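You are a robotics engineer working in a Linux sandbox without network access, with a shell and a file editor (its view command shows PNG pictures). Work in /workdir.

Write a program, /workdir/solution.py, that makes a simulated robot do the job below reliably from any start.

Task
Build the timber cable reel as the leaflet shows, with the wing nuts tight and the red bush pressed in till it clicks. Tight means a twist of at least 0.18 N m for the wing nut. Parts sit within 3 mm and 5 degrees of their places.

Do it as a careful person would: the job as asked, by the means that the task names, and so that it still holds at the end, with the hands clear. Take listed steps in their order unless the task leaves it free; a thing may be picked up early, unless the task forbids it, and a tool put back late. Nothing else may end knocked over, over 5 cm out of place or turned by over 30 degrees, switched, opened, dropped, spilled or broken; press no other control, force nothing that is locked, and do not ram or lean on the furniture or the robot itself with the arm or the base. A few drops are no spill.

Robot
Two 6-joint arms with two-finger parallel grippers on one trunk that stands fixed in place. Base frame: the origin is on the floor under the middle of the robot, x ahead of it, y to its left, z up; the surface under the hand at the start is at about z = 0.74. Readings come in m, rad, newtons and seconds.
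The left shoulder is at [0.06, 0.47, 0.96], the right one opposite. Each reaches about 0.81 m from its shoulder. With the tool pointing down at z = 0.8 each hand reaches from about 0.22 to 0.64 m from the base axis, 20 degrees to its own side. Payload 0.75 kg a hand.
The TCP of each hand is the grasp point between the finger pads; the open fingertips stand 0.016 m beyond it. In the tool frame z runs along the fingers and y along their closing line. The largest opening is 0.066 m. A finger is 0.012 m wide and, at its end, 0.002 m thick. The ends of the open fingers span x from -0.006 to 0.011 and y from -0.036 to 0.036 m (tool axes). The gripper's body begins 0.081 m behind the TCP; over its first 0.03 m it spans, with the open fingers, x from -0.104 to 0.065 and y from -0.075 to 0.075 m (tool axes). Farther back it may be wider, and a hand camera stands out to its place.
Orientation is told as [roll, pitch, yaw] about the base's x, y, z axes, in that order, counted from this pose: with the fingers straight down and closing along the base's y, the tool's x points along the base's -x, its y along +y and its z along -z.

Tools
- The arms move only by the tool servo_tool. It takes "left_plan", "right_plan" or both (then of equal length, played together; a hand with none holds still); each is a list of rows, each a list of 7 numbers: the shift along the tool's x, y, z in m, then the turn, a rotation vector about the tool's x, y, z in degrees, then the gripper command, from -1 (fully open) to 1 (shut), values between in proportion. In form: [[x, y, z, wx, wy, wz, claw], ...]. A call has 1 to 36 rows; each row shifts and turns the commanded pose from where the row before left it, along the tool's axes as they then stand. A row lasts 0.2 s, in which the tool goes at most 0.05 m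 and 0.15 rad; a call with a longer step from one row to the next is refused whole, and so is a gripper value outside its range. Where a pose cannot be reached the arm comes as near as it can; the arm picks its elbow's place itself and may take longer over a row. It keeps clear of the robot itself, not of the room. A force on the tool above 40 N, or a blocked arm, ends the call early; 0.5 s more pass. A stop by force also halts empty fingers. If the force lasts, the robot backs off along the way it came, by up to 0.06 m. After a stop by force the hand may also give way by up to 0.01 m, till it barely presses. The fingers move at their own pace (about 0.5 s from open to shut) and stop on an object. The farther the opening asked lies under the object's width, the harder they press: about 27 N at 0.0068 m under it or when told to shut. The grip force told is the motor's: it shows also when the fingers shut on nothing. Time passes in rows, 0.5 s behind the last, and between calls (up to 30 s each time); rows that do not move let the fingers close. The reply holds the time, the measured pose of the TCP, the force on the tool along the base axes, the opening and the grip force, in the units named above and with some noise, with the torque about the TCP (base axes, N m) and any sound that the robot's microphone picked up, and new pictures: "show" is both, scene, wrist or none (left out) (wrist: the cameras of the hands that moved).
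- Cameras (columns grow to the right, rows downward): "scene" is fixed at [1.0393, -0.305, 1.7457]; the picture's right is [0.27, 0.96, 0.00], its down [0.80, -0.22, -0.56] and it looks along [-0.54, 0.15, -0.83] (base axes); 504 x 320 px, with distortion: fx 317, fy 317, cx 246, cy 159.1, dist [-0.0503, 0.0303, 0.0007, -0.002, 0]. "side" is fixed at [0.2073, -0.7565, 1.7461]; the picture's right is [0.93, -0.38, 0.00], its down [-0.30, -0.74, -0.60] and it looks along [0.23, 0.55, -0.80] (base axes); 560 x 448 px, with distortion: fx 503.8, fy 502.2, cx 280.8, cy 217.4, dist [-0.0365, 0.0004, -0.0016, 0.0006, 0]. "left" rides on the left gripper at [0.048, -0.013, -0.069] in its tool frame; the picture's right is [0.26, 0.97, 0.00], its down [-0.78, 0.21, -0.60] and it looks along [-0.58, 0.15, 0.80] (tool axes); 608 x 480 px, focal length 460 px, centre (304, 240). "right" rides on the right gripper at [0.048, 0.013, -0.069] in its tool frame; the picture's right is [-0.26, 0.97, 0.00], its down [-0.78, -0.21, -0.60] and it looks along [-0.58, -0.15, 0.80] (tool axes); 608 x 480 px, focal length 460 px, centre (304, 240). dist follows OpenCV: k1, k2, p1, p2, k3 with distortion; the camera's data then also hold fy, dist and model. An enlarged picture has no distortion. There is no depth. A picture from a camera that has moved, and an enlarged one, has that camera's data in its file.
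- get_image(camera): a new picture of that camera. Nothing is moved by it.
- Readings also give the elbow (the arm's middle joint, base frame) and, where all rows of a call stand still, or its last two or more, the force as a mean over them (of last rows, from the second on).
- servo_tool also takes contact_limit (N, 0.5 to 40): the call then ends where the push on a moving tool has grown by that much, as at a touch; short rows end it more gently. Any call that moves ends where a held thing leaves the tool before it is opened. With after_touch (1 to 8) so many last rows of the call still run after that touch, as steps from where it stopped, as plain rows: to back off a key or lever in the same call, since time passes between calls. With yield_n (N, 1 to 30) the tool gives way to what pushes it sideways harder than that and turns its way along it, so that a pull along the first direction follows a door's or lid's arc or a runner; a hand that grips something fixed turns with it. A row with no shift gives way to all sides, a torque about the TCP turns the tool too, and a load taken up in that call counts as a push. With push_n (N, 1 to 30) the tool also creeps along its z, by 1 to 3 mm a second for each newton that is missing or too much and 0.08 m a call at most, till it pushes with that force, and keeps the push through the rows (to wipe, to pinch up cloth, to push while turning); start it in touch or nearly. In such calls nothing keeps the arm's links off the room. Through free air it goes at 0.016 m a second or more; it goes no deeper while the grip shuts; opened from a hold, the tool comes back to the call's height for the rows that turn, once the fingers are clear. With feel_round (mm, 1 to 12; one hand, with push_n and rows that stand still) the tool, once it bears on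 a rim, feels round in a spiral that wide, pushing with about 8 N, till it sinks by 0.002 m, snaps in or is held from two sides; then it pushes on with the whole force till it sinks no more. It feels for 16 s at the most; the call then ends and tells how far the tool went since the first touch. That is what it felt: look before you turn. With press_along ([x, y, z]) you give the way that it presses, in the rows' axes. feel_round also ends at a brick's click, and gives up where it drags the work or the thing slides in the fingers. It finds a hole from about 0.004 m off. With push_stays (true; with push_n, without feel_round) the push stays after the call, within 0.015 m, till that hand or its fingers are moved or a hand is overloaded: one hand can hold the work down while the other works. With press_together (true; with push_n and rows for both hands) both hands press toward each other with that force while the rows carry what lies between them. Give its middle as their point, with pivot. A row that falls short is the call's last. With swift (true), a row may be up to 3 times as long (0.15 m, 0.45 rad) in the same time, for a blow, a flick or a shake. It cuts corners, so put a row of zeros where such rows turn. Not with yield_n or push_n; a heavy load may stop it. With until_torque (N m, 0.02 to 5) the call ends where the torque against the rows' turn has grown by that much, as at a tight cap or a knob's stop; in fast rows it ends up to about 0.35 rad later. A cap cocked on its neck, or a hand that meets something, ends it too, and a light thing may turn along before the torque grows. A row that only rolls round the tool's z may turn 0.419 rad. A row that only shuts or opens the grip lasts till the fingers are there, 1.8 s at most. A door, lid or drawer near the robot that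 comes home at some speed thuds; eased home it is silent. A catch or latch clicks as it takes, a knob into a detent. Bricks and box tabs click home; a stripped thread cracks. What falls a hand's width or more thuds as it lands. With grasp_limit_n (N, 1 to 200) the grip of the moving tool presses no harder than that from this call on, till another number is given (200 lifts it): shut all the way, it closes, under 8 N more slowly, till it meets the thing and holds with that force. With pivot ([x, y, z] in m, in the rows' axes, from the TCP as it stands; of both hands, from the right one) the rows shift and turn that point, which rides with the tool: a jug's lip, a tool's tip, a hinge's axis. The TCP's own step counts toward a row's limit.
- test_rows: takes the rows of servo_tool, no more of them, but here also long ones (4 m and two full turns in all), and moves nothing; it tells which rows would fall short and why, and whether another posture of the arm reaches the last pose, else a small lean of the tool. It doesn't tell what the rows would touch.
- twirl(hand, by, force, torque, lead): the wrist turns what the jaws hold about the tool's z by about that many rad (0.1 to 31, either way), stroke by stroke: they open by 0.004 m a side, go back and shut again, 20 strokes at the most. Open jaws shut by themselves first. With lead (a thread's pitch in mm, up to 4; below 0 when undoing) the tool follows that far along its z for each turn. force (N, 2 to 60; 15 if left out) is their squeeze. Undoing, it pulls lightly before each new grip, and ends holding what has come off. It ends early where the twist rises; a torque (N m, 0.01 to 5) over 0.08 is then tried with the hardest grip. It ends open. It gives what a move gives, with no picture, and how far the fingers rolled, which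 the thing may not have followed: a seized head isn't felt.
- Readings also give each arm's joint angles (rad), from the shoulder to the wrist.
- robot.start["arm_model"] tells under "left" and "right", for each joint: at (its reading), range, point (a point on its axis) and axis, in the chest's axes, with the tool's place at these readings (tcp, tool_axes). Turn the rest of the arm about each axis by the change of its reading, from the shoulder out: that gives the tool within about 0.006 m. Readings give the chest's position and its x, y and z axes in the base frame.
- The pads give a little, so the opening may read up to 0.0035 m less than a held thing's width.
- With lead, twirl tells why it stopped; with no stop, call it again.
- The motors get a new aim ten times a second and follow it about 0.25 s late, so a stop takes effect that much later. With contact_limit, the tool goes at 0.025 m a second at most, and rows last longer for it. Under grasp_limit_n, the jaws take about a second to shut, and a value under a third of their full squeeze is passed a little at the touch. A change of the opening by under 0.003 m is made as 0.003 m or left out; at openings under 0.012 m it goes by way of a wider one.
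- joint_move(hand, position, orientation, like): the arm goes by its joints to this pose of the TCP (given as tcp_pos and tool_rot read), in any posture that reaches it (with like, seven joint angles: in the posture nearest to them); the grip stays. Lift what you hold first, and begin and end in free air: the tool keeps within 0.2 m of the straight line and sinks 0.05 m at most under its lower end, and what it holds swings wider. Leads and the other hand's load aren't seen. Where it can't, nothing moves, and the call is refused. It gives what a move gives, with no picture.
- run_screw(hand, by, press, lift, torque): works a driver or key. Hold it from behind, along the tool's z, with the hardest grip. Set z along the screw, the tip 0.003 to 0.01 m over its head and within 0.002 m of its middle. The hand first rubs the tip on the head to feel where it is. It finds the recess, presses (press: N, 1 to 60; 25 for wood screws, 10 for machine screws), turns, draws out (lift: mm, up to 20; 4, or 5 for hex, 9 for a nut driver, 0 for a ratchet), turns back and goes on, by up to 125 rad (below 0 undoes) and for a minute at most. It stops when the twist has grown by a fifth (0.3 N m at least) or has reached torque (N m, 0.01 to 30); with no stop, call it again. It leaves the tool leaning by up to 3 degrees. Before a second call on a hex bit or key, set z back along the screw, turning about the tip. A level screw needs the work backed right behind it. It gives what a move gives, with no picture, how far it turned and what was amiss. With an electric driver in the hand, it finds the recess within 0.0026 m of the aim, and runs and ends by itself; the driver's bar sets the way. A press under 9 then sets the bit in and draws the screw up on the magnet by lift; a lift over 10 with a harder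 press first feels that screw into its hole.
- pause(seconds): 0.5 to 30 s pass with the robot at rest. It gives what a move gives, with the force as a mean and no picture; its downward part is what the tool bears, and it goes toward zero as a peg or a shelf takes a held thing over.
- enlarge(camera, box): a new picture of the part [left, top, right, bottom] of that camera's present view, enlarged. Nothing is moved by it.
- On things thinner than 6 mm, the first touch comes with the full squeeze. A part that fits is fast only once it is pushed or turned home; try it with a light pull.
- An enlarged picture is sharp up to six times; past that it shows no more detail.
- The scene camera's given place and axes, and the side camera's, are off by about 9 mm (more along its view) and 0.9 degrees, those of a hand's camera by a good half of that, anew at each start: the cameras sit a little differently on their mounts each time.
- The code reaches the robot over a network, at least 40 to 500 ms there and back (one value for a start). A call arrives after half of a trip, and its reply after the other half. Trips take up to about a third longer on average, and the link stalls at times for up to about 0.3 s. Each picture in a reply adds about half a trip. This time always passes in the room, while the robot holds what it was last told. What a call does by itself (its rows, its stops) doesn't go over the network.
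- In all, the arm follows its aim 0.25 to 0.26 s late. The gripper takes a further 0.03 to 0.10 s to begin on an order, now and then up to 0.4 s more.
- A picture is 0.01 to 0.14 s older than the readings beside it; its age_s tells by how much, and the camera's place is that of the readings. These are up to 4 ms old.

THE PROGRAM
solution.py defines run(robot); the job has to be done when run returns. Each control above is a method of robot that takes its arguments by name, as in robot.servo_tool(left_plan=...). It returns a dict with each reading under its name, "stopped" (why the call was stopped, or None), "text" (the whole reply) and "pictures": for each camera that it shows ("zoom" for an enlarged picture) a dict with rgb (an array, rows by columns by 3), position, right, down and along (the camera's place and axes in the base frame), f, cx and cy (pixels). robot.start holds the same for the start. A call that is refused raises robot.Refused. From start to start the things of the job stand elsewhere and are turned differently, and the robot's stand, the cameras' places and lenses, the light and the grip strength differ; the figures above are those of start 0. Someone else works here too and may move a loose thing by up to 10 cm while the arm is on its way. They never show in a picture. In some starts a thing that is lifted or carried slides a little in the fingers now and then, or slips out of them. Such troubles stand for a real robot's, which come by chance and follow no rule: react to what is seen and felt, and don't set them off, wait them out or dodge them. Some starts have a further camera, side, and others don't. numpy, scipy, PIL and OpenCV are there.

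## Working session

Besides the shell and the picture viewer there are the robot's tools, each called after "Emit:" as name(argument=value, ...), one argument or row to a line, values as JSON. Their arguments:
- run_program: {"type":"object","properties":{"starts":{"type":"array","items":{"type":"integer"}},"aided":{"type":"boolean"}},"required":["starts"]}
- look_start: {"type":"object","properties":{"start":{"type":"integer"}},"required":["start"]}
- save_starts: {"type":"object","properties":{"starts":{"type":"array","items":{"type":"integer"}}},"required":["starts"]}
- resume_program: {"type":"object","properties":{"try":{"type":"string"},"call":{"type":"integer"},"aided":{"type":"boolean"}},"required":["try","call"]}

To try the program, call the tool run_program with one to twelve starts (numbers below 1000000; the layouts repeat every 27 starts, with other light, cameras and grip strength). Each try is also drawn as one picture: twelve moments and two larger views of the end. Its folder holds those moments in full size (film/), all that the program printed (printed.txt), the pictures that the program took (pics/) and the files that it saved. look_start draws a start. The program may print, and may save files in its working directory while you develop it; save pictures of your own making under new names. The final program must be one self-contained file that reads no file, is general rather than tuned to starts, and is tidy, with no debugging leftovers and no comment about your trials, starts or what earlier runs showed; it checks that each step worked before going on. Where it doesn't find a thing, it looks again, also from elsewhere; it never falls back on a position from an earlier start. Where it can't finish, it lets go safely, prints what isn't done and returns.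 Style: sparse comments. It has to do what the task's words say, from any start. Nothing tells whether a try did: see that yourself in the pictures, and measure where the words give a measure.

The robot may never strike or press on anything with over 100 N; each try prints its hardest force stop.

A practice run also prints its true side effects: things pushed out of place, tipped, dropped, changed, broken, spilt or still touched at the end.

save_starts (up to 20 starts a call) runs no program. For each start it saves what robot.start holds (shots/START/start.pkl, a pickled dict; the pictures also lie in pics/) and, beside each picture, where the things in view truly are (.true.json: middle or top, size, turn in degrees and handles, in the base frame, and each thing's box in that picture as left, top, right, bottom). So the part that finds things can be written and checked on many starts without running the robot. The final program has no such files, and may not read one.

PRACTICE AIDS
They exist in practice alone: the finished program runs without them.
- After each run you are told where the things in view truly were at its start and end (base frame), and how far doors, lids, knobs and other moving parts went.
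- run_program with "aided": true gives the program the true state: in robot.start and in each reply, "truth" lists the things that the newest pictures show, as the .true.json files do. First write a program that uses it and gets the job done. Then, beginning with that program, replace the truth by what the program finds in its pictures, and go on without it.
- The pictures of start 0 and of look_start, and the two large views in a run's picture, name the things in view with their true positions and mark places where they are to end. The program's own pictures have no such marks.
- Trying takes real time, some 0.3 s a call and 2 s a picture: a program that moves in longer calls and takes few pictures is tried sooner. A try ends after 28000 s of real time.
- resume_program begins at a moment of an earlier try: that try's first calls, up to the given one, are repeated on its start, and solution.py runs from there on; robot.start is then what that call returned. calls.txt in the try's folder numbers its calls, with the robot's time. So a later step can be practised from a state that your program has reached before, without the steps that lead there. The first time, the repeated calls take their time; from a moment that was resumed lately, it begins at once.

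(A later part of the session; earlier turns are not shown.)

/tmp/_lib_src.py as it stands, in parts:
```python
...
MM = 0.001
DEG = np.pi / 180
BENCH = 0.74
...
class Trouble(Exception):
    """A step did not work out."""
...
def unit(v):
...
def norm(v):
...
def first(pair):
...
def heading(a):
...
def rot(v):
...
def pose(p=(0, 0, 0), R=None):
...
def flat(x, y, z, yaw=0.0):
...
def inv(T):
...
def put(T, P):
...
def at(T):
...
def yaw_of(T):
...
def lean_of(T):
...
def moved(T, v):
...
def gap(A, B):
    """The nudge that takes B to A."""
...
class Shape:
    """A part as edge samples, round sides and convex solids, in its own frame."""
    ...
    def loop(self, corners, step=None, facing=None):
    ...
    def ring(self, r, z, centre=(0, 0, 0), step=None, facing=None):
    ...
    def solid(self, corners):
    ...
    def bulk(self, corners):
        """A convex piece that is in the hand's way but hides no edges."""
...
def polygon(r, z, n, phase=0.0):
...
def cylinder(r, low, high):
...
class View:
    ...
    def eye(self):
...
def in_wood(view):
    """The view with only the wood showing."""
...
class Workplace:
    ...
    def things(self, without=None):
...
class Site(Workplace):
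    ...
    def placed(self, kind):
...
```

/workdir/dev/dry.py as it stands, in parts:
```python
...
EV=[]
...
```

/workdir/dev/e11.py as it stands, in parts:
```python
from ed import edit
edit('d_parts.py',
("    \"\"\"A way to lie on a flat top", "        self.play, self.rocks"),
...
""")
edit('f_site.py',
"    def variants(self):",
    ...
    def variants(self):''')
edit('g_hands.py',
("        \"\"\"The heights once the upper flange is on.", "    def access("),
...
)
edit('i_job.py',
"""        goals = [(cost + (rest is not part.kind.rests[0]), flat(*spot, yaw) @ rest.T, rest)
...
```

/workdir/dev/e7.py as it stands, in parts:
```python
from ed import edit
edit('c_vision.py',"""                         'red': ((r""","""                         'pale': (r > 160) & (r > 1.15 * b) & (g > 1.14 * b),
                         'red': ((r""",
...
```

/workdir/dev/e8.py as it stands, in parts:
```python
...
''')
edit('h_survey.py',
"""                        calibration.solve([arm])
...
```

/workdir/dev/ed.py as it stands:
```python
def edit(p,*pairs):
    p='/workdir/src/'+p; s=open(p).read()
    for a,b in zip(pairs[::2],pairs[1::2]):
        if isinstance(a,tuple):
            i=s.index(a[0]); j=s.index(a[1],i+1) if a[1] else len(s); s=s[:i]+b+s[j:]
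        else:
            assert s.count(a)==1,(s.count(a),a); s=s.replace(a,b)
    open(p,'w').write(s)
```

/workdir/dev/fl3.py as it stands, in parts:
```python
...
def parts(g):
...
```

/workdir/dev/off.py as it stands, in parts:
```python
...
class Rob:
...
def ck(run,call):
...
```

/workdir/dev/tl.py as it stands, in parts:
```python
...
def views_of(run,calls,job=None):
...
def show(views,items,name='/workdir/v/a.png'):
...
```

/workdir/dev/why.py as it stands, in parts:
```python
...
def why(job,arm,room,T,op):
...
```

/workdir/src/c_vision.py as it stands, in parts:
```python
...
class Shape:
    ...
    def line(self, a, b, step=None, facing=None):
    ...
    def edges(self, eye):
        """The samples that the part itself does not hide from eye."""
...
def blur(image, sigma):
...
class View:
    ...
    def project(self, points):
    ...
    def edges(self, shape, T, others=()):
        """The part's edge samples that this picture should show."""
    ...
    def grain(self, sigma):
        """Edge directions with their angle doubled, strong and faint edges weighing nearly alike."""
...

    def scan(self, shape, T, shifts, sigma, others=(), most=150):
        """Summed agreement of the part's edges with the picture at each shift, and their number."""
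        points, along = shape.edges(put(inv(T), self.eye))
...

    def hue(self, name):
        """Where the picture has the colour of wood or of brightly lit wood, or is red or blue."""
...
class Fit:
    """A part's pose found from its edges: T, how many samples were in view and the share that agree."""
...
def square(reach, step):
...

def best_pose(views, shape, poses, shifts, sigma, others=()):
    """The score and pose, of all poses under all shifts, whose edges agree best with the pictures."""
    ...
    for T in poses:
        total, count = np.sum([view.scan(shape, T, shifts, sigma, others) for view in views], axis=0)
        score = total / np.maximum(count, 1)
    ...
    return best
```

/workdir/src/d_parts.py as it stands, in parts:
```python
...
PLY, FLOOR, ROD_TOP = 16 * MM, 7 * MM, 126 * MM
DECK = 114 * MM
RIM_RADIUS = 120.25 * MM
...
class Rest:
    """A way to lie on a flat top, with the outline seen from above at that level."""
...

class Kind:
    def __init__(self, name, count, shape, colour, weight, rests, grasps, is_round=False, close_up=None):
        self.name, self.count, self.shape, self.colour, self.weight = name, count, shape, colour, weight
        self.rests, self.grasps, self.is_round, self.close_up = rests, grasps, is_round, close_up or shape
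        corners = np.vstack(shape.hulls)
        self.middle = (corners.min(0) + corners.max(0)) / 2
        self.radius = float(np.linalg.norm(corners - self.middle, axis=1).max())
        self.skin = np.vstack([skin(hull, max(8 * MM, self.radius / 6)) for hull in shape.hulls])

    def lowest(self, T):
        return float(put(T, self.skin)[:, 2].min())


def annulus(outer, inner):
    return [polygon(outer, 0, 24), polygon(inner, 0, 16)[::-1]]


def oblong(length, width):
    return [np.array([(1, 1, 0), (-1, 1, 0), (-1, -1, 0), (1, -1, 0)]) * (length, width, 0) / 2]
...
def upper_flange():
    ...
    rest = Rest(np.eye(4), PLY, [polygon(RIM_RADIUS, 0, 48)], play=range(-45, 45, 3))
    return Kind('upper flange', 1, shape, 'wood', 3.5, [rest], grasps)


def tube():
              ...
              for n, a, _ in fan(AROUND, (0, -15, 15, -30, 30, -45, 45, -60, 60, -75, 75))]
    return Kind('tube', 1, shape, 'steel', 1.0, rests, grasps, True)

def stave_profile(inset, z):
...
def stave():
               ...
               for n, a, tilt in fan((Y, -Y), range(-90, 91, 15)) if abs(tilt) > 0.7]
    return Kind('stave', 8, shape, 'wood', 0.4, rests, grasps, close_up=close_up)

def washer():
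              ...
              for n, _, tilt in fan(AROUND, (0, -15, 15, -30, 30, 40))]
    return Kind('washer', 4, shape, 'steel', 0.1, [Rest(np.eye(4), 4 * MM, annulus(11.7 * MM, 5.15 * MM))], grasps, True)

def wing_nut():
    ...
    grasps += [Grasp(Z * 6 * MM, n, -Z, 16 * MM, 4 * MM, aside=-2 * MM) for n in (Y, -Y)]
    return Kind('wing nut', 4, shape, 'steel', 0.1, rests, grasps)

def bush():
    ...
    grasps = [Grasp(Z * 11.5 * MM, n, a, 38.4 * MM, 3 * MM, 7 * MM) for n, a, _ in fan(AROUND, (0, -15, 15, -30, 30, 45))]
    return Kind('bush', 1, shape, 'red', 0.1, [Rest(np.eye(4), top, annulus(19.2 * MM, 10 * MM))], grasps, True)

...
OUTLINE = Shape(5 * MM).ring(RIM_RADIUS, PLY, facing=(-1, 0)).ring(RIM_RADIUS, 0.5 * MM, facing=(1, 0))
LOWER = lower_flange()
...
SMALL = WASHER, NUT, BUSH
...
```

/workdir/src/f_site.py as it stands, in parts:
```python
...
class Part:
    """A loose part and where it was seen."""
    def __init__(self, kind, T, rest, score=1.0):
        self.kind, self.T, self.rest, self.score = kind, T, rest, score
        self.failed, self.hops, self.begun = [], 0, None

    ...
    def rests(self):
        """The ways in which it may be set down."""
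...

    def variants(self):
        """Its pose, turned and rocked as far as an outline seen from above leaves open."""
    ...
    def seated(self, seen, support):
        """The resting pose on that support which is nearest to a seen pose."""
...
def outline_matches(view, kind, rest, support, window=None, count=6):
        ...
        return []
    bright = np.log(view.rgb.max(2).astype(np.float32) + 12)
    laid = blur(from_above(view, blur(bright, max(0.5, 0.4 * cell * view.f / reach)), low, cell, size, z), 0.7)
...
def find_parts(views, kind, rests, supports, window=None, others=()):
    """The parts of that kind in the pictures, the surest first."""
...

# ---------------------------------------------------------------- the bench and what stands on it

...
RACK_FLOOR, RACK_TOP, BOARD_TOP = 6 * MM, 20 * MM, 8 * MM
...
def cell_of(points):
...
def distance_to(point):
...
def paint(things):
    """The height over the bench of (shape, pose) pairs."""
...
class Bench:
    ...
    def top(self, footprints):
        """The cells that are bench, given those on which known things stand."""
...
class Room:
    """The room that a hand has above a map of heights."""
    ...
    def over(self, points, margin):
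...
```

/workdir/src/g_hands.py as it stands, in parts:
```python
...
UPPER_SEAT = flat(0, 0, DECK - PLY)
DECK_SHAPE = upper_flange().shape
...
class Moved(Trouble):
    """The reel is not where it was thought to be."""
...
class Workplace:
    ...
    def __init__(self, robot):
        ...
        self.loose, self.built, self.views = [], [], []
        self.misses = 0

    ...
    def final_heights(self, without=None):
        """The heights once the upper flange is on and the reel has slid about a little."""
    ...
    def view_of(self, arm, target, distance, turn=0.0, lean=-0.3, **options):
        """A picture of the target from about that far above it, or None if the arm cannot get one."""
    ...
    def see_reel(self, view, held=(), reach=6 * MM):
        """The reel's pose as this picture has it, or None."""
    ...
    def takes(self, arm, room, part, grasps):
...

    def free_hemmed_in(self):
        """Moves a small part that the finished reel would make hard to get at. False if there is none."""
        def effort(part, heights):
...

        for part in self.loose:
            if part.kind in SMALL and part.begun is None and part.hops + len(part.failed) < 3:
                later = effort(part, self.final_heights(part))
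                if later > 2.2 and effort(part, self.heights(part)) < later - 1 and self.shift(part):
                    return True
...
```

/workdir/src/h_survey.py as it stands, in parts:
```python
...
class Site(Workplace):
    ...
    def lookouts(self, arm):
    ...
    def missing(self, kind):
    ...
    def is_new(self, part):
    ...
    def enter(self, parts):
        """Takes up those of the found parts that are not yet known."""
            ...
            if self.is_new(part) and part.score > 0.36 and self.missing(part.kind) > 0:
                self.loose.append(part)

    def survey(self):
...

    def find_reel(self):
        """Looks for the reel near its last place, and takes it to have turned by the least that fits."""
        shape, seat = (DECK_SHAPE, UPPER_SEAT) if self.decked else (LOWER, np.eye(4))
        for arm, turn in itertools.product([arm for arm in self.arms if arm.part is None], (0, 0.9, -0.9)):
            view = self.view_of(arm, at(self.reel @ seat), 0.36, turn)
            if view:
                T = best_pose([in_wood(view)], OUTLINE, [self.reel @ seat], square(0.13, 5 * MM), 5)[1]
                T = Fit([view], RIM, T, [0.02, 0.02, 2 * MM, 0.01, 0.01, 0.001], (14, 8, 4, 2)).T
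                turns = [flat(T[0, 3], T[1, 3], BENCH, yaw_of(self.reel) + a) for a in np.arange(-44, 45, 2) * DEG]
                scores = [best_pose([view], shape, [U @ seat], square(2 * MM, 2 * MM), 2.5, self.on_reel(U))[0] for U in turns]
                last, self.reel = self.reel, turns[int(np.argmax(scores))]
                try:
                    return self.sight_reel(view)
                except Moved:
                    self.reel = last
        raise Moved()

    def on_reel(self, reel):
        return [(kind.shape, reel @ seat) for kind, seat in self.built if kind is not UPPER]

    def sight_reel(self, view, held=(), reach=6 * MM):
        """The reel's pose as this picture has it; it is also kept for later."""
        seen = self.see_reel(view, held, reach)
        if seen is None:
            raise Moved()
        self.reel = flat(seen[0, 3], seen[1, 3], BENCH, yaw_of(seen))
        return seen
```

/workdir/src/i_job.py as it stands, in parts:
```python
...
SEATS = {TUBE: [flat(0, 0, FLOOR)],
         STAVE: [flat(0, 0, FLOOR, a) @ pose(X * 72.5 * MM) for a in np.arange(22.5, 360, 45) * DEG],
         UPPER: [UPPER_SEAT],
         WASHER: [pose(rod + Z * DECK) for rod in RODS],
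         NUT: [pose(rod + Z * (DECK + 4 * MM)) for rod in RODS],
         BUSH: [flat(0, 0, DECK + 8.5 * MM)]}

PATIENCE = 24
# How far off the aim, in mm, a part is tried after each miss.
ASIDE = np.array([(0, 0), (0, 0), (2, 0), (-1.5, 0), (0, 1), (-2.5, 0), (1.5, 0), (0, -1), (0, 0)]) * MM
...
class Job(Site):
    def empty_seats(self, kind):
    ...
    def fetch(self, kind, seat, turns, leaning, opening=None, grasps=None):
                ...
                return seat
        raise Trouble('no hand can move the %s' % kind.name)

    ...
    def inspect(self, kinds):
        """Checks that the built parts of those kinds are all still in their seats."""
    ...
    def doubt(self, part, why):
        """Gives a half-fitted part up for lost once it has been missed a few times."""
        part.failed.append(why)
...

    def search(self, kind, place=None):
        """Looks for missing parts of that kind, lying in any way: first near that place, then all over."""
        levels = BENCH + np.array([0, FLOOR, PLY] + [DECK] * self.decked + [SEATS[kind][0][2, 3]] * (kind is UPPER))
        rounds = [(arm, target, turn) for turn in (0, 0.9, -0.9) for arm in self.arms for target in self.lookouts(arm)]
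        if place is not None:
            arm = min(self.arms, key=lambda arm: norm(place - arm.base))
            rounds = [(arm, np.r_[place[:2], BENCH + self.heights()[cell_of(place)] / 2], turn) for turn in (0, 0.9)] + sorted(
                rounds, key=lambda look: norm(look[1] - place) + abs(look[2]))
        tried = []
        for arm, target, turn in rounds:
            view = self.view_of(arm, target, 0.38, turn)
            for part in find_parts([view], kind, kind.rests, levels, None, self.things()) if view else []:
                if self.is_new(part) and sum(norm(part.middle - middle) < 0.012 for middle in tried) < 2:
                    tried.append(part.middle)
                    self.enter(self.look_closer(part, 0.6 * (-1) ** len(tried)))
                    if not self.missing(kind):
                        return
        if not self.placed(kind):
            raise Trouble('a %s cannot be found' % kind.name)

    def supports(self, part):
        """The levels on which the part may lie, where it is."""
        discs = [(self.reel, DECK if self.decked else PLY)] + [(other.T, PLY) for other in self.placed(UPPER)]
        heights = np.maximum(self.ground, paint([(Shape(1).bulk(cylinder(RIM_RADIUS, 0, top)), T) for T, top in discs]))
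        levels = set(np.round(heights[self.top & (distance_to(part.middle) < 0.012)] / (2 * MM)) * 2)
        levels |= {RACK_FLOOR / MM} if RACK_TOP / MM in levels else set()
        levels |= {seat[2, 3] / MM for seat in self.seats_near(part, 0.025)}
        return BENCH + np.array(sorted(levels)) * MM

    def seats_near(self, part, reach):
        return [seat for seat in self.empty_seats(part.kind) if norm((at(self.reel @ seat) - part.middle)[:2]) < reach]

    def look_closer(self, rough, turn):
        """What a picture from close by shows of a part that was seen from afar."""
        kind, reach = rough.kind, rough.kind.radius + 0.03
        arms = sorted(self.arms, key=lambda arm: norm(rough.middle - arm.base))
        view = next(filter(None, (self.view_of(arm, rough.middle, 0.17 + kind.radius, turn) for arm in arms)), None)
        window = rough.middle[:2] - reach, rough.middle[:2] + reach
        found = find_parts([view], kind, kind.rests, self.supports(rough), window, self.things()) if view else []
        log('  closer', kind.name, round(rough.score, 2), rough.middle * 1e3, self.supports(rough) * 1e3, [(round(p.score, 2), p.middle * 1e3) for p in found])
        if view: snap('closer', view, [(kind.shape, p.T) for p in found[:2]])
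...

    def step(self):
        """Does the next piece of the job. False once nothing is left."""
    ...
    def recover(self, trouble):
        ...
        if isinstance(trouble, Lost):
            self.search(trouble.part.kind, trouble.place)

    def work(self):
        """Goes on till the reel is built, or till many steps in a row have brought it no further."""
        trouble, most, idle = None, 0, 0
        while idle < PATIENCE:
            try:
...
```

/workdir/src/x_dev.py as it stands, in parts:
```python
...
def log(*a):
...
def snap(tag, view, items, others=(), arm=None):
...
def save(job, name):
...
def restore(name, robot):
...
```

View /workdir/v/a.png

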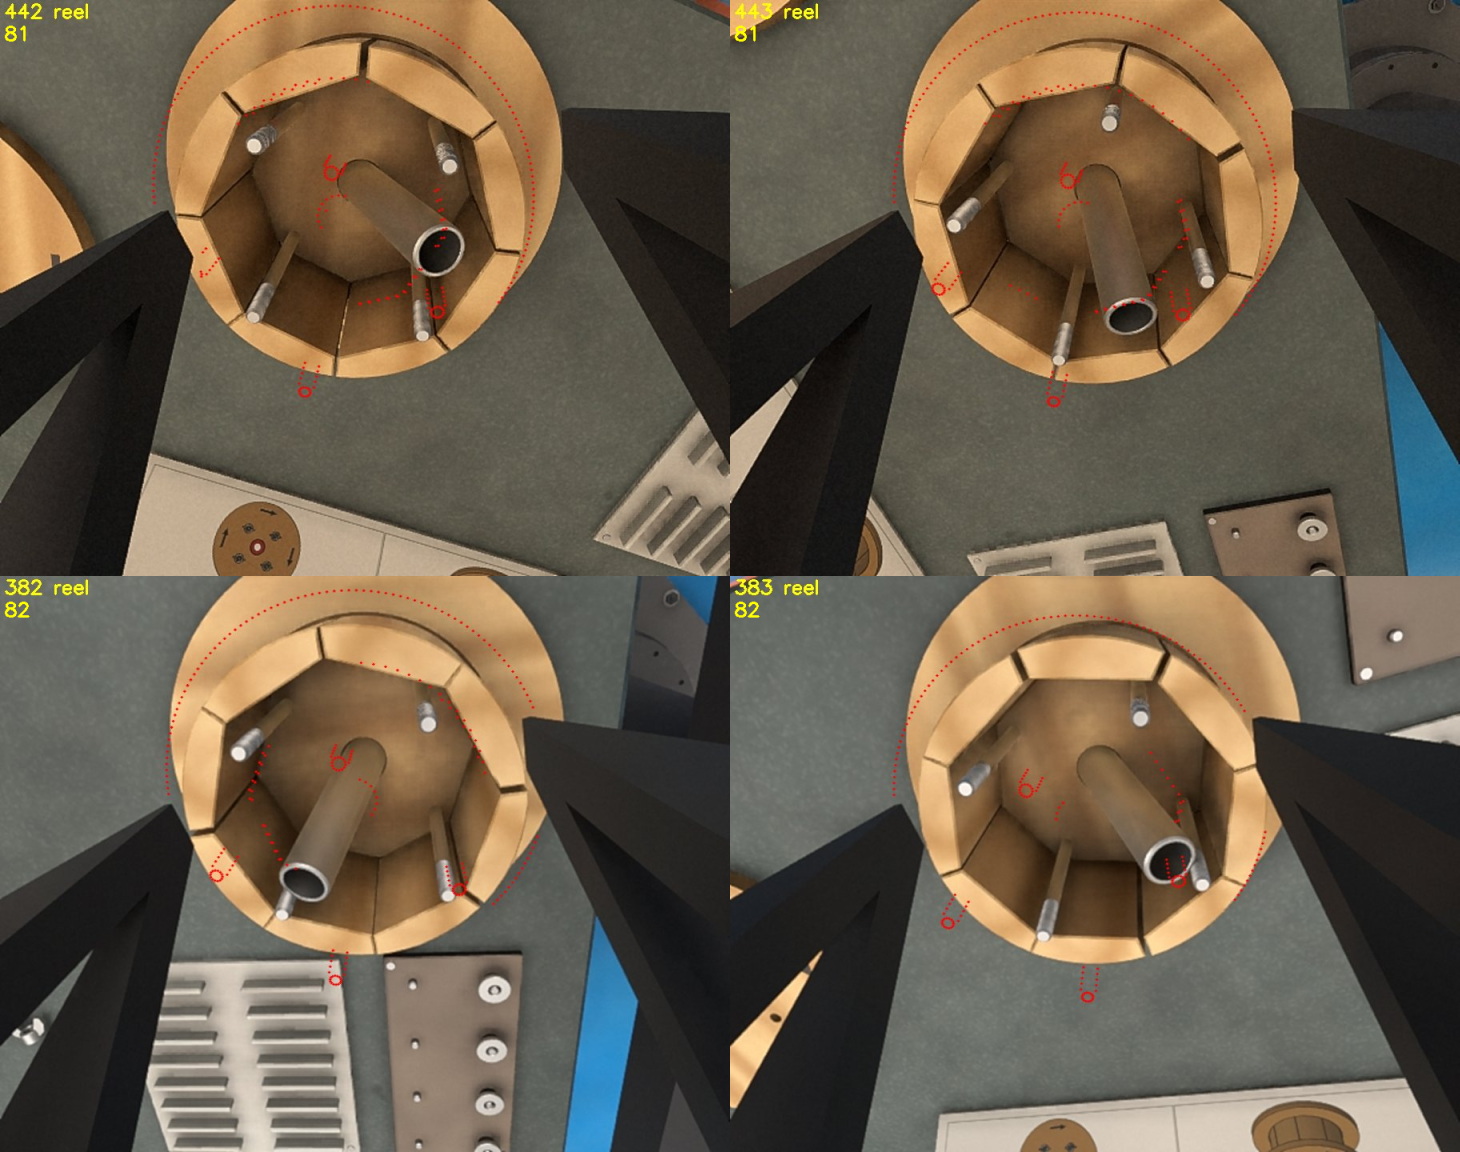

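```bash
cd /workdir/dev; cat > e12.py <<'EOF'
from ed import edit
edit('c_vision.py',
"def best_pose(views, shape, poses, shifts, sigma, others=()):", "def best_pose(views, shape, poses, shifts, sigma, others=(), most=150):",
"view.scan(shape, T, shifts, sigma, others) for", "view.scan(shape, T, shifts, sigma, others, most) for",
"def scan(self, shape, T, shifts, sigma, others=(), most=150):", "def scan(self, shape, T, shifts, sigma, others, most):")
edit('d_parts.py',
("class Kind:", "        corners = np.vstack(shape.hulls)"),
'''class Kind:
    """A sort of part. Tumbles are the lean and the spin, in degrees, within which all its looks occur."""

    def __init__(self, name, count, shape, colour, weight, rests, grasps, tumbles, close_up=None):
        self.name, self.count, self.shape, self.colour, self.weight = name, count, shape, colour, weight
        self.rests, self.grasps, self.tumbles, self.close_up = rests, grasps, np.array(tumbles) * DEG, close_up or shape
        self.is_round = not tumbles[1]
''',
'''        return float(put(T, self.skin)[:, 2].min())
''',
'''        return float(put(T, self.skin)[:, 2].min())

    def attitudes(self):
        step = min(12 * MM / self.radius, 0.33) / (1 + self.is_round)
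        return [rot(heading(way) * lean) @ rot(Z * spin) for lean in np.arange(0, self.tumbles[0] + step / 2, step)
                for way in np.linspace(0, 2 * np.pi, int(2 * np.pi * np.sin(lean) / step) + 2)[1:]
                for spin in np.arange(0, self.tumbles[1] or step, step)]
''',
"3.5, [rest], grasps)", "3.5, [rest], grasps, (20, 90))",
"1.0, rests, grasps, True)", "1.0, rests, grasps, (90, 0))",
"0.4, rests, grasps, close_up=close_up)", "0.4, rests, grasps, (90, 360), close_up)",
"annulus(11.7 * MM, 5.15 * MM))], grasps, True)", "annulus(11.7 * MM, 5.15 * MM))], grasps, (70, 0))",
"'steel', 0.1, rests, grasps)", "'steel', 0.1, rests, grasps, (130, 180))",
"annulus(19.2 * MM, 10 * MM))], grasps, True)", "annulus(19.2 * MM, 10 * MM))], grasps, (100, 0))")
edit('f_site.py',
"    bright = np.log(view.rgb.max(2).astype(np.float32) + 12)",
"    bright = np.log((view.rgb.min(2) if kind.colour == 'steel' else view.rgb.max(2)).astype(np.float32) + 12)",
'''# ---------------------------------------------------------------- the bench and what''',
'''def unexplained(view, kind, others):
    """The view without the edges of known things, and without those far from the kind's colour."""
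    wanted = {'wood': np.maximum(view.hue('wood'), view.hue('pale')), 'red': view.hue('red'),
              'steel': view.rgb.min(2) * (1 - view.hue('wood')) > np.median(view.rgb.min(2))}[kind.colour]
    mask = cv2.dilate(wanted.astype(np.uint8), np.ones((7, 7), np.uint8))
    for shape, T in others:
        points, along = view.edges(shape, T, [thing for thing in others if thing[1] is not T])
        for ends in view.project(put(T, points[:, None] + along[:, None] * [[-0.5], [0.5]] * shape.step)):
            cv2.line(mask, *map(tuple, np.round(ends).astype(int).tolist()), 0, 5)
    plain = copy.copy(view)
    plain.grains = {0: view.grain(0.5) * mask[..., None]}
    plain.grains = {sigma: blur(plain.grains[0], sigma) * (sigma / 1.5) ** 0.5 for sigma in (5,)}
    return plain


def find_tumbled(views, kind, place, reach, others):
    """A part that lies or leans in any way over that place, or None."""
    starts = [pose(place - R @ kind.middle, R) for R in kind.attitudes()]
    starts = [moved(T, Z * (place[2] - kind.lowest(T))) for T in starts]
    spread, shifts, fits = [0.01, 0.01, 0.01, 0.2, 0.2, 0.2], square(reach, 3 * MM), []
    for view in views:
        plain = unexplained(view, kind, others)
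        trials = sorted((best_pose([plain], kind.shape, [T], shifts, 5, most=60) for T in starts), key=first)
        for _, T in trials[-25:]:
            T = Fit([view], kind.shape, T, spread, (14, 9, 5, 3), others, pivot=kind.middle).T
            for depth in (0, -10 * MM, 10 * MM):
                U = moved(T, unit(put(T, kind.middle) - view.eye) * depth)
                fits.append(Fit(views, kind.shape, U, spread, (12, 7, 4, 2), others, pivot=kind.middle))
    return sorted(fits, key=lambda fit: -fit.share)


# ---------------------------------------------------------------- the bench and what''')
EOF
python3 e12.py; cat > tf.py <<'EOF'
from tl import *
CASES={'81':('028_start81',[451,452],TUBE,None),'82':('028_start82',[390,391],TUBE,None),'98':('028_start98',[352,353,354],STAVE,(593.4,73.8,746)),
'93a':('028_start93',[565,769],STAVE,(415,100,746)),'93b':('028_start93',[706],STAVE,(567,117,750)),'90':('028_start90',[1062],NUT,(359,-25,740)),'89':('028_start89',[585,586,587],NUT,None)}
for key in sys.argv[1:]:
    run,calls,kind,place=CASES[key]
    job,vs=views_of(run,list(range(calls[0],calls[0]+4)) if key in('81','82','98','89') else calls, ck(run,calls[0]+(80 if key in('81','82','98') else 0)))
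    print(key,[(n,v.arm.side,v.eye) for n,v,_ in vs],[(t['name'],t['centre'],t.get('tilt'),t.get('yaw')) for t in vs[0][2] if kind.name in t['name'] and (kind is not STAVE or abs(t['centre'][2]-.797)>.002)])
    views=[v for _,v,_ in vs][:2]
    place=np.array(place)*MM if place else at(job.reel)+Z*FLOOR
    if key=='89': print([p.middle for p in job.placed(NUT)]); continue
    t=time.time(); fits=find_tumbled(views,kind,place,.05,job.things()); print('t',time.time()-t,len(kind.attitudes()))
    for f in fits[:60:6]: print(round(f.share,2),f.seen,put(f.T,kind.middle)*1e3,round(lean_of(f.T)/DEG),round(kind.lowest(f.T)*1e3))
    cv2.imwrite('/workdir/v/t%s.png'%key,show(views,[(kind.shape,fits[0].T)],None))
EOF
python3 tf.py 81 82 98 93a 93b 90 89
```

```text
81 [(451, 'right', array([ 0.31, -0.23,  1.12])), (452, 'right', array([ 0.35, -0.3 ,  1.12])), (453, 'right', array([ 0.35, -0.18,  1.11])), (454, 'right', array([ 0.34, -0.15,  1.02]))] [('spindle tube', [0.403, -0.199, 0.803], 23, -27.0)]
t 9.422791004180908 617
0.87 258 [ 397.97 -197.65  802.12] 24 745
0.84 259 [ 397.74 -197.93  802.98] 23 746
0.83 259 [ 397.84 -197.83  802.61] 23 745
0.82 260 [ 397.79 -197.9   802.79] 23 745
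0.81 259 [ 397.45 -197.61  804.68] 23 747
0.79 259 [ 397.58 -198.22  803.57] 23 746
0.78 258 [ 397.42 -198.26  804.58] 22 747
0.77 258 [ 397.54 -198.22  803.85] 23 746
0.76 258 [ 397.51 -198.05  804.06] 23 746
0.72 258 [ 398.16 -195.48  803.9 ] 21 746
82 [(390, 'right', array([ 0.26, -0.18,  1.11])), (391, 'right', array([ 0.33, -0.23,  1.12])), (392, 'right', array([ 0.34, -0.19,  1.1 ])), (393, 'right', array([ 0.16, -0.21,  1.11]))] [('spindle tube', [0.372, -0.116, 0.803], 22, 19.0)]
t 8.733397006988525 617
0.86 260 [ 364.77 -122.2   803.26] 22 746
0.85 260 [ 364.76 -122.19  803.12] 22 746
0.85 260 [ 364.74 -122.21  803.19] 22 746
0.84 260 [ 364.73 -122.21  803.19] 23 746
0.77 260 [ 364.67 -122.28  803.06] 22 745
0.74 260 [ 364.6  -122.48  802.38] 22 745
0.72 258 [ 366.   -120.39  803.21] 19 745
0.43 260 [ 365.07 -127.72  808.2 ] 26 751
0.38 194 [389.72 -83.7  805.8 ] 25 749
0.37 260 [ 372.48 -125.52  798.58] 24 741
98 [(352, 'left', array([0.39, 0.18, 1.05])), (353, 'left', array([ 0.33, -0.03,  1.  ])), (354, 'left', array([0.42, 0.23, 1.11])), (355, 'left', array([0.34, 0.19, 1.11]))] [('stave', [0.579, 0.034, 0.792], 34, -90.0)]
t 56.52201533317566 5580
0.94 312 [577.9   32.05 793.01] 35 747
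0.94 312 [577.9   32.05 793.01] 35 747
0.94 312 [577.9   32.04 793.02] 35 747
0.61 312 [565.17  30.52 800.21] 35 754
0.56 312 [567.74  30.46 799.54] 35 754
0.49 260 [572.54  35.34 798.88] 59 751
0.46 260 [580.62  34.04 797.13] 53 745
0.44 260 [586.84  27.87 789.48] 53 737
0.43 243 [587.69  27.14 796.49] 51 751
0.41 256 [570.07  36.15 801.39] 63 756
93a [(565, 'left', array([0.37, 0.16, 0.98])), (769, 'left', array([0.37, 0.16, 0.98]))] [('stave', [0.421, 0.103, 0.764], 98, 104.0), ('stave', [0.573, 0.138, 0.792], 32, -90.0)]
t 62.41851782798767 5580
0.89 200 [415.1  103.73 768.42] 98 748
0.88 201 [415.09 103.75 768.48] 98 748
0.88 201 [415.09 103.75 768.45] 98 748
0.87 200 [415.11 103.71 768.28] 98 748
0.86 200 [415.3  103.38 766.76] 101 747
0.84 202 [414.7  103.24 766.68] 98 748
0.83 196 [415.34 102.77 766.94] 78 746
0.83 196 [415.35 102.78 766.94] 78 746
0.83 203 [414.67 103.28 766.93] 98 749
0.8 203 [414.54 103.39 768.41] 98 749
93b [(706, 'left', array([0.51, 0.2 , 0.96]))] [('stave', [0.421, 0.103, 0.764], 98, 104.0), ('stave', [0.573, 0.121, 0.766], 90, -90.0)]
t 34.08973979949951 5580
0.86 118 [568.2  120.49 765.99] 87 755
0.85 118 [568.21 120.47 765.92] 87 755
0.84 155 [568.23 120.83 765.78] 93 755
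0.83 118 [568.01 122.26 767.22] 85 754
0.81 124 [568.3  122.15 765.59] 97 751
0.78 98 [566.04 121.56 769.18] 89 758
0.74 155 [568.65 119.81 763.38] 95 751
0.71 155 [568.47 121.75 764.61] 98 749
0.63 157 [562.65 119.22 760.22] 97 731
0.58 157 [560.37 121.61 771.54] 96 744
90 [(1062, 'right', array([0.31, 0.04, 0.92]))] [('wing nut', [0.349, -0.114, 0.868], 0, 145.0)]
t 6.922337770462036 1070
0.85 135 [357.73 -33.08 754.32] 73 744
0.82 135 [357.82 -33.22 753.98] 73 743
0.6 113 [354.2  -30.91 762.01] 63 748
0.53 159 [366.07 -33.   742.58] 11 731
0.52 130 [356.25 -25.69 763.32] 76 748
0.49 146 [357.3  -34.25 745.46] 4 734
0.47 132 [357.88 -36.1  750.49] 72 737
0.45 156 [364.75 -30.8  747.8 ] 14 736
0.43 138 [354.27 -30.95 752.31] 19 740
0.42 137 [360.57 -36.09 748.75] 63 737
89 [(585, 'right', array([ 0.25, -0.15,  1.16])), (586, 'right', array([ 0.32, -0.2 ,  1.17])), (587, 'right', array([ 0.35, -0.19,  1.11])), (588, 'right', array([ 0.16, -0.22,  1.11]))] [('wing nut', [0.388, 0.141, 0.756], 90, -80.0)]
[array([0.35, 0.34, 0.75]), array([0.39, 0.14, 0.76]), array([0.65, 0.36, 0.75]), array([ 0.34, -0.1 ,  0.86])]
```

```bash
cd /workdir/dev; cat > e13.py <<'EOF'
from ed import edit
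edit('f_site.py',
("    plain = copy.copy(view)\n    plain.grains = {0:", "# ---------------------------------------------------------------- the bench and what"),
'''    plain = copy.copy(view)
    plain.grains = {5: 1.8 * blur(view.grain(0.5) * mask[..., None], 5)}
    return plain


def find_tumbled(views, kind, place, reach, others):
    """The parts of that kind that lie or lean in any way over that place, the surest first."""
    starts = [pose(place - R @ kind.middle, R) for R in kind.attitudes()]
    starts = [moved(T, Z * (place[2] - kind.lowest(T))) for T in starts]
    spread, shifts, fits = [0.01, 0.01, 0.01, 0.2, 0.2, 0.2], square(reach, 3 * MM), []
    for view in views:
        plain = unexplained(view, kind, others)
        trials = sorted((best_pose([plain], kind.shape, [T], shifts, 5, most=60) for T in starts), key=first)
        for _, T in trials[-25:]:
            T = Fit([view], kind.shape, T, spread, (14, 9, 5, 3), others, pivot=kind.middle).T
            for depth in (0, -10 * MM, 10 * MM):
                U = moved(T, unit(put(T, kind.middle) - view.eye) * depth)
                fit = Fit(views, kind.shape, U, spread, (12, 7, 4, 2), others, pivot=kind.middle)
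                fits += [fit] * (fit.share > 0.7 and fit.seen > 30 * len(views) and kind.lowest(fit.T) > BENCH - 5 * MM)
        if any(fit.share > 0.8 for fit in fits):
            break
    return [as_it_lies(kind, fit) for fit in sorted(fits, key=lambda fit: -fit.share)]


def as_it_lies(kind, fit):
    if lean_of(fit.T) < 0.07:
        part = Part(kind, fit.T, kind.rests[0], fit.share)
        part.T = part.seated(fit.T, max(fit.T[2, 3], BENCH))
        return part
    foot = np.r_[put(fit.T, kind.middle)[:2], kind.lowest(fit.T)]
    return Part(kind, fit.T, Rest(moved(fit.T, -foot), 0, [polygon(kind.radius, 0, 8)], play=(-6, 0, 6)), fit.share)


''')
edit('h_survey.py',
("    def find_reel(self):", "    def sight_reel("),
'''    def find_reel(self):
        """Looks for the reel near its last place, and takes it to have turned by the least that fits."""
        for arm, turn in itertools.product([arm for arm in self.arms if arm.part is None], (0, 0.9, -0.9)):
            view = self.view_of(arm, at(self.reel) + Z * self.decked * DECK, 0.36, turn)
            last = self.reel
            for self.reel in self.reel_places(view) if view else []:
                with contextlib.suppress(Moved):
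                    return self.sight_reel(view)
            self.reel = last
        raise Moved()

    def reel_places(self, view):
        """Where the reel may be: where it was, or where its outline or the staves' tops show."""
        last, shifts = self.reel, square(0.13, 5 * MM)
        yield last
        shape, seat = (DECK_SHAPE, UPPER_SEAT) if self.decked else (LOWER, np.eye(4))
        crown = Shape(5 * MM).ring(RIM_RADIUS, PLY)
        for _, T in [] if self.decked else self.on_reel(np.eye(4))[1:]:
            crown.loop(put(T, stave_profile(0, 0.1))).solid(put(T, STAVE.shape.hulls[0]))
        turned = [last @ flat(0, 0, 0, a) for a in np.arange(-44, 45, 2) * DEG]
        for picture, sought, poses in ((in_wood(view), OUTLINE, [last]), (view, crown, turned[2::3])):
            T = best_pose([picture], sought, [U @ seat for U in poses], shifts, 5)[1]
            T = Fit([view], crown, T, [0.02, 0.02, 2 * MM, 0.01, 0.01, 0.03], (14, 8, 4, 2)).T
            places = [moved(U, (at(T) - at(last)) * (1, 1, 0)) for U in turned]
            yield max(places, key=lambda U: best_pose([view], shape, [U @ seat], square(2 * MM, 2 * MM), 2.5, self.on_reel(U))[0])

    def on_reel(self, reel):
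        return [(kind.shape, reel @ seat) for kind, seat in self.built if kind is not UPPER]

''')
edit('i_job.py',
("    def search(self, kind, place=None):", "    def step(self):"),
'''    def search(self, kind, place=None):
        """Looks for missing parts of that kind, lying in any way: first near that place, then all over."""
        tried = []
        if place is not None:
            arm = min(self.arms, key=lambda arm: norm(place - arm.base))
            target = np.r_[place[:2], BENCH + self.heights()[cell_of(place)] / 2]
            if any(self.look_for(kind, tried, arm, target, turn) for turn in (0, 0.9)):
                return
            for support in self.supports(kind, place, 0.04)[::-2]:
                self.enter(self.look_closer(kind, np.r_[place[:2], support], 0.05))
                if not self.missing(kind):
                    return
        looks = [(arm, target, turn) for turn in (0, 0.9, -0.9) for arm in self.arms for target in self.lookouts(arm)]
        for look in looks if place is None else sorted(looks, key=lambda look: norm(look[1] - place) + abs(look[2])):
            if self.look_for(kind, tried, *look):
                return
        self.searches += 1
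        if not self.placed(kind):
            raise Trouble('a %s cannot be found' % kind.name)

    def try_view(self, arm, target, distance, turn):
        with contextlib.suppress(Trouble):
            return self.view_of(arm, target, distance, turn)

    def look_for(self, kind, tried, arm, target, turn):
        """Follows up what a picture from afar hints at. True once no part of that kind is missing."""
        levels = BENCH + np.array([0, FLOOR, PLY] + [DECK] * self.decked + [SEATS[kind][0][2, 3]] * (kind is UPPER))
        view = self.try_view(arm, target, 0.38, turn)
        for part in find_parts([view], kind, kind.rests, levels, None, self.things()) if view else []:
            before, supports = sum(norm(part.middle - middle) < 0.02 for middle in tried), self.supports(kind, part.middle)
            if self.missing(kind) and self.is_new(part) and before < 2 and len(supports):
                tried.append(part.middle)
                place = np.r_[part.middle[:2], supports[np.abs(supports - part.support).argmin()]]
                self.enter(self.look_closer(kind, place, 0.025, 0.6 - 1.2 * before))
        return not self.missing(kind)

    def supports(self, kind, place, reach=0.012):
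        """The levels on which such a part may lie at that place."""
        discs = [(self.reel, DECK if self.decked else PLY)] + [(other.T, PLY) for other in self.placed(UPPER)]
        heights = np.maximum(self.ground, paint([(Shape(1).bulk(cylinder(RIM_RADIUS, 0, top)), T) for T, top in discs]))
        levels = set(np.round(heights[self.top & (distance_to(place) < reach)] / (2 * MM)) * 2)
        levels |= {RACK_FLOOR / MM} if RACK_TOP / MM in levels else set()
        levels |= {seat[2, 3] / MM for seat in self.seats_near(kind, place, 0.025)}
        return BENCH + np.array(sorted(levels)) * MM

    def seats_near(self, kind, place, reach):
        return [seat for seat in self.empty_seats(kind) if norm((at(self.reel @ seat) - place)[:2]) < reach]

    def look_closer(self, kind, place, reach, turn=0.6):
        """The part, if any, that pictures from close by show within reach of that place."""
        middle, distance = place + Z * kind.radius / 2, 0.14 + kind.radius + reach
        arms = sorted(self.arms, key=lambda arm: norm(place - arm.base))
        views = filter(None, (self.try_view(arm, middle, distance, way) for arm in arms for way in (turn, -turn)))
        view, span = next(views, None), kind.radius + reach + 0.01
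        if view is None:
            return []
        found = find_parts([view], kind, kind.rests, self.supports(kind, place), (place[:2] - span, place[:2] + span), self.things())
        log('  closer', kind.name, place * 1e3, self.supports(kind, place) * 1e3, [(round(p.score, 2), p.middle * 1e3) for p in found])
        found = [part for part in found if self.is_new(part) and norm((part.middle - place)[:2]) < reach
                 and (np.abs(self.supports(kind, part.middle) - part.support) < 3 * MM).any()]
        if not found or found[0].score < 0.55:
            both = [view] + list(itertools.islice(views, 1))
            found = [part for part in find_tumbled(both, kind, place, reach, self.things()) if self.is_new(part)] + found
            log('  tumbled', [(round(p.score, 2), p.middle * 1e3, round(lean_of(p.T) / DEG)) for p in found[:2]])
        snap('closer', view, [(kind.shape, p.T) for p in found[:1]])
        for part in found:
            # What stands on a rod or has clicked home is not to be pulled at.
            if part.rest is kind.rests[0] and (kind is NUT or kind is BUSH and self.right.clicked):
                for seat in self.seats_near(kind, part.middle, 0.012):
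                    part.begun = flat(*at(seat), yaw_of(inv(self.reel) @ part.T))
        return found[:1]

''',
"        while idle < PATIENCE:", "        while idle < PATIENCE and self.searches < SEARCHES:",
"PATIENCE = 24\n", "PATIENCE, SEARCHES = 24, 4\n")
edit('g_hands.py', "self.misses = 0", "self.misses = self.searches = 0")
edit('f_site.py', "self.failed, self.hops, self.begun = [], 0, None", "self.failed, self.hops, self.begun = [], 0, None")
EOF
python3 e13.py; cat > tf2.py <<'EOF'
from tl import *
import why, collections
CASES={'81':('028_start81',[451,452],TUBE,None,507),'82':('028_start82',[390,391],TUBE,None,445),'98':('028_start98',[352,353],STAVE,(593.4,73.8,746),425),
'93a':('028_start93',[565,747],STAVE,(415,100,746),774),'93b':('028_start93',[706,705],STAVE,(567,117,750),700),'90':('028_start90',[1062,1061],NUT,(359,-25,740),1088)}
for key in sys.argv[1:]:
    run,calls,kind,place,c=CASES[key]
    job,vs=views_of(run,calls,ck(run,c))
    views=[v for _,v,_ in vs][:2]
    place=np.array(place)*MM if place else at(job.reel)+Z*FLOOR
    if key=='93a': job.loose=[p for p in job.loose if p.kind is not STAVE]
    t=time.time(); parts=find_tumbled(views,kind,place,.04,job.things()); p=parts[0]
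    print(key,'t %.0f'%(time.time()-t),round(p.score,2),p.middle*1e3,round(lean_of(p.T)/DEG),p.support)
    job.loose.append(p)
    for a in job.arms: a.part=None; a.reply=dict(a.reply,pictures={})
    save(job,'/tmp/tum_%s.pkl'%key)
    room=Room(job.heights(p))
    print([(round(norm((p.middle-arm.base)[:2]),2),dict(collections.Counter(why.why(job,arm,room,p.T@g.T,g.opening) for g in p.kind.grasps))) for arm in job.arms])
EOF
cd /tmp; PYTHONPATH=/workdir/dev python3 /workdir/dev/tf2.py 81 82 98 93a 93b 90
```

```text
Traceback (most recent call last):
  File "/workdir/dev/tf2.py", line 1, in <module>
    from tl import *
  File "/workdir/dev/tl.py", line 1, in <module>
    from off import *
  File "/workdir/dev/off.py", line 1, in <module>
    from lib import *
  File "/workdir/dev/lib.py", line 4, in <module>
    exec(compile(_src,'/tmp/_lib_src.py','exec'))
    ~~~~^^^^^^^^^^^^^^^^^^^^^^^^^^^^^^^^^^^^^^^^^
  File "/tmp/_lib_src.py", line 7, in <module>
    import cv2
ModuleNotFoundError: No module named 'cv2'
```

```bash
cd /workdir/dev; python3 tf2.py 81 82 98 93a 93b 90; rmdir ck
```

```text
81 t 3 0.84 [ 398.05 -197.56  801.8 ] 24 0.7444486468409542
[(0.43, {'tips': 88, 'solve': 34, 'trunk': 8, 'ok': 1, 'body': 1}), (0.75, {'solve': 122, 'tips': 9, 'trunk': 1})]
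82 t 3 0.86 [ 364.77 -122.2   803.26] 22 0.7456728049820025
[(0.46, {'tips': 62, 'solve': 47, 'ok': 18, 'trunk': 5}), (0.67, {'solve': 103, 'tips': 28, 'trunk': 1})]
98 t 37 0.94 [577.9   32.05 793.02] 35 0.7470448397172355
[(0.72, {'solve': 28, 'ok': 9, 'body': 1}), (0.68, {'solve': 38})]
93a t 22 0.85 [415.25 103.53 766.87] 98 0.7467835113068788
[(0.67, {'solve': 38}), (0.51, {'solve': 28, 'trunk': 4, 'ok': 6})]
93b t 21 0.86 [568.2  120.49 765.99] 87 0.7549568798916927
[(0.78, {'solve': 38}), (0.62, {'solve': 38})]
90 t 4 0.85 [357.73 -33.08 754.32] 73 0.7436257547104766
[(0.53, {'solve': 168}), (0.58, {'solve': 156, 'tips': 12})]
```

```bash
cd /workdir/dev; cat > e14.py <<'EOF'
from ed import edit
edit('f_site.py',
"    def variants(self):",
'''    def end_over_end(self):
        """The same lying tube or stave, with its other end taken for its top."""
        flip = pose(self.kind.middle * (0, 0, 2), rot(X * np.pi))
        rest = self.rest
        if rest not in self.kind.rests:
            rest = copy.copy(rest)
            rest.T = rest.T @ flip
        return Part(self.kind, self.T @ flip, rest, self.score)

    def variants(self):''')
edit('g_hands.py',
("    def free_hemmed_in(self):", "        for part in self.loose:\n            if part.kind in SMALL and part.begun"),
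'''    def effort(self, part, heights):
        room = Room(heights)
        return min([cost for arm in self.arms for cost, _ in self.takes(arm, room, part, part.kind.grasps)] + [9])

    def free_hemmed_in(self):
        """Moves a small part that the finished reel would make hard to get at. False if there is none."""
''',
"later = effort(part, self.final_heights(part))", "later = self.effort(part, self.final_heights(part))",
"and effort(part, self.heights(part))", "and self.effort(part, self.heights(part))")
edit('h_survey.py',
"""                self.loose.append(part)
""",
"""                if part.kind in (TUBE, STAVE) and lean_of(part.T) > 1.1:
                    part = min((part, part.end_over_end()), key=lambda way: self.effort(way, self.heights()))
                self.loose.append(part)
""")
edit('i_job.py',
"""        raise Trouble('no hand can move the %s' % kind.name)""",
"""        self.doubt(parts[0], 'no hand can move the %s' % kind.name)""",
'''        """Gives a half-fitted part up for lost once it has been missed a few times."""''',
'''        """Takes the part for lost, so that it is looked for anew, once that has happened a few times."""''',
"""            self.search(trouble.part.kind, trouble.place)
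""",
"""            self.search(trouble.part.kind, trouble.place)
        if self.misses and not self.decked:
            self.inspect([TUBE, STAVE])
""")
EOF
python3 e14.py; cat > tf3.py <<'EOF'
from dry import *
for key in sys.argv[1:]:
    job=restore('/tmp/tum_%s.pkl'%key,Rob()); del EV[:]; job.searches=0
    p=job.loose.pop(); job.enter([p])
    job.built=[e for e in job.built if not(e[0] is TUBE and p.kind is TUBE)]
    if key.startswith('93'): job.loose=[q for q in job.loose if q.kind is not STAVE or q is job.loose[-1]]
    if p.kind is TUBE and not job.placed(TUBE): job.enter([p])
    n=len(job.built)
    try:
        for i in range(6):
            job.step()
            if len(job.built)>n: break
    except Trouble as e: print(repr(e))
    print(key,len(job.built)-n); print('\n'.join(' '.join(map(str,e)) for e in EV))
EOF
python3 tf3.py 81 82 98 93a 93b; cat > tr2.py <<'EOF'
from tl import *
for run,calls,c in (('028_start81',[442,443,444],507),('028_start82',[382,383],445),('028_start90',[617,618],610),('028_start83',None,None)):
    if calls is None: break
    job,vs=views_of(run,calls,ck(run,c))
    if run[-2:]!='90': job.built=[(TUBE,SEATS[TUBE][0])]+[e for e in job.built if e[0] is not TUBE]
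    true=job.reel
    for n,v,_ in vs:
        for off in ((0,0,0),(.05,-.06,.3)):
            job.reel=flat(true[0,3]+off[0],true[1,3]+off[1],BENCH,yaw_of(true)+off[2]); t=time.time(); out=[]
            for T in list(job.reel_places(v)):
                job.reel=T; s=job.see_reel(v); out.append(None if s is None else (gap(s,true)*1e3)[[0,1,5]].round())
            print(run,n,off,out,round(time.time()-t,1))
EOF
python3 tr2.py
```

```text
028_start81 442 (0, 0, 0) [array([-0.,  1.,  0.]), None, array([-0.,  1.,  0.])] 1.0
028_start81 442 (0.05, -0.06, 0.3) [None, None, array([-0.,  1.,  0.])] 0.8
028_start81 443 (0, 0, 0) [array([0., 0., 0.]), None, array([0., 0., 0.])] 0.9
028_start81 443 (0.05, -0.06, 0.3) [None, None, array([0., 0., 0.])] 0.9
028_start81 444 (0, 0, 0) [array([-0.,  1., -0.]), None, array([-0.,  1., -0.])] 0.9
028_start81 444 (0.05, -0.06, 0.3) [None, None, array([-0.,  1., -0.])] 0.8
028_start82 382 (0, 0, 0) [array([ 0.,  0., -1.]), None, array([ 0.,  0., -0.])] 1.0
028_start82 382 (0.05, -0.06, 0.3) [None, None, array([ 0.,  0., -0.])] 0.9
028_start82 383 (0, 0, 0) [array([-0., -0., -1.]), None, array([-0., -0., -1.])] 1.0
028_start82 383 (0.05, -0.06, 0.3) [None, None, array([-0., -0., -1.])] 0.8
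028_start90 618 (0, 0, 0) [array([ -0.,  -1., -19.]), array([ -0.,  -1., -19.]), array([ -0.,  -1., -19.])] 0.8
028_start90 618 (0.05, -0.06, 0.3) [None, array([ -0.,  -1., -19.]), array([ -0.,  -1., -19.])] 0.6Traceback (most recent call last):
  File "/workdir/dev/tf3.py", line 4, in <module>
    p=job.loose.pop(); job.enter([p])
                       ~~~~~~~~~^^^^^
  File "/tmp/_lib_src.py", line 1891, in enter
    log('  found', part.kind.name, round(part.score, 2), part.middle * 1e3, part.kind.rests.index(part.rest), self.is_new(part))
                                                                            ~~~~~~~~~~~~~~~~~~~~~^^^^^^^^^^^
ValueError: <lib.Rest object at 0x7f6521a699a0> is not in list
```

```bash
cd /workdir/dev; cat > e15.py <<'EOF'
from ed import edit
edit('h_survey.py',
"part.kind.rests.index(part.rest), self.is_new(part))", "round(lean_of(part.T) / DEG), self.is_new(part))",
("    def reel_places(", "    def on_reel("),
'''    def reel_places(self, view):
        """Where the reel may be: where it was, or where its outline or the staves' tops show."""
        shape, seat = (DECK_SHAPE, UPPER_SEAT) if self.decked else (LOWER, np.eye(4))
        crown, last = Shape(5 * MM).ring(RIM_RADIUS, PLY), self.reel @ seat
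        for _, T in [] if self.decked else self.on_reel(np.eye(4))[1:]:
            crown.loop(put(T, stave_profile(0, 0.1))).solid(put(T, STAVE.shape.hulls[0]))
        turned = [last @ flat(0, 0, 0, a) for a in np.arange(-44, 45, 2) * DEG]
        for picture, sought, poses, reach in ((view, crown, turned[2::3], 0.01), (in_wood(view), OUTLINE, [last], 0.13),
                                              (view, crown, turned[2::3], 0.13)):
            T = best_pose([picture], sought, poses, square(reach, 5 * MM), 5)[1]
            T = Fit([view], crown, T, [0.02, 0.02, 2 * MM, 0.01, 0.01, 0.03], (14, 8, 4, 2)).T
            places = [moved(U, (at(T) - at(last)) * (1, 1, 0)) for U in turned]
            scores = [best_pose([view], shape, [U], square(2 * MM, 2 * MM), 2.5, self.on_reel(U @ inv(seat)))[0] for U in places]
            yield places[int(np.argmax(scores))] @ inv(seat)

''')
EOF
python3 e15.py; python3 tr2.py; python3 tf3.py 81 82 98 93a 93b
```

```text
028_start81 442 (0, 0, 0) [array([-0.,  1.,  0.]), None, array([-0.,  1.,  0.])] 1.1
028_start81 442 (0.05, -0.06, 0.3) [None, None, array([-0.,  1.,  0.])] 1.0
028_start81 443 (0, 0, 0) [array([0., 0., 0.]), None, array([0., 0., 0.])] 1.1
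028_start81 443 (0.05, -0.06, 0.3) [None, None, array([0., 0., 0.])] 1.1
028_start81 444 (0, 0, 0) [array([-0.,  1., -0.]), None, array([-0.,  1., -0.])] 1.1
028_start81 444 (0.05, -0.06, 0.3) [None, None, array([-0.,  1., -0.])] 1.0
028_start82 382 (0, 0, 0) [array([ 0.,  0., -0.]), None, array([ 0.,  0., -0.])] 1.1
028_start82 382 (0.05, -0.06, 0.3) [None, None, array([ 0.,  0., -0.])] 1.1
028_start82 383 (0, 0, 0) [array([-0., -0., -1.]), None, array([-0., -0., -1.])] 1.0
028_start82 383 (0.05, -0.06, 0.3) [None, None, array([-0., -0., -1.])] 0.9
028_start90 618 (0, 0, 0) [array([ -0.,  -1., -19.]), array([ -0.,  -1., -19.]), array([ -0.,  -1., -19.])] 0.8
028_start90 618 (0.05, -0.06, 0.3) [None, array([ -0.,  -1., -19.]), array([ -0.,  -1., -19.])] 0.8
81 1
fetch tube inf
shift tube [('right', 3.48)]
pick right tube [ 403.37 -219.83  749.6 ] tilt 60 q [ 0.43  0.49  1.75  0.76  1.06 -1.95]
set right [296. -36. 740.] q [ 0.75  1.02  0.95  0.87  1.78 -2.23]
fetch tube 0.0
pick right tube [296. -36. 740.] tilt 0 q [ 1.06  0.62  1.36  0.01  1.15 -0.26]
82 1
fetch tube 0.29
pick right tube [ 350.97 -139.08  750.59] tilt 15 q [ 0.84  0.65  1.29  0.07  1.26 -0.12]
98 1
fetch stave 1.71
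pick right stave [577.89  60.41 751.84] tilt 15 q [ 0.68  1.09  0.67  0.35  0.8  -2.56]
93a 1
fetch stave inf
shift stave [('left', 5.92), ('left', 6.95)]
pick left stave [384.4  142.19 759.54] tilt 75 q [-0.76  1.01  0.85 -0.13  1.4   0.18]
set left [320. -50. 740.] q [-0.76  1.12  0.99 -1.29  1.45  2.07]
fetch stave 1.34
pick right stave [320. -50. 740.] tilt 15 q [ 1.11  0.68  1.31 -0.22  1.22 -1.11]
Trouble('no hand can move the stave')
93b 0
fetch stave inf
shift stave []
```

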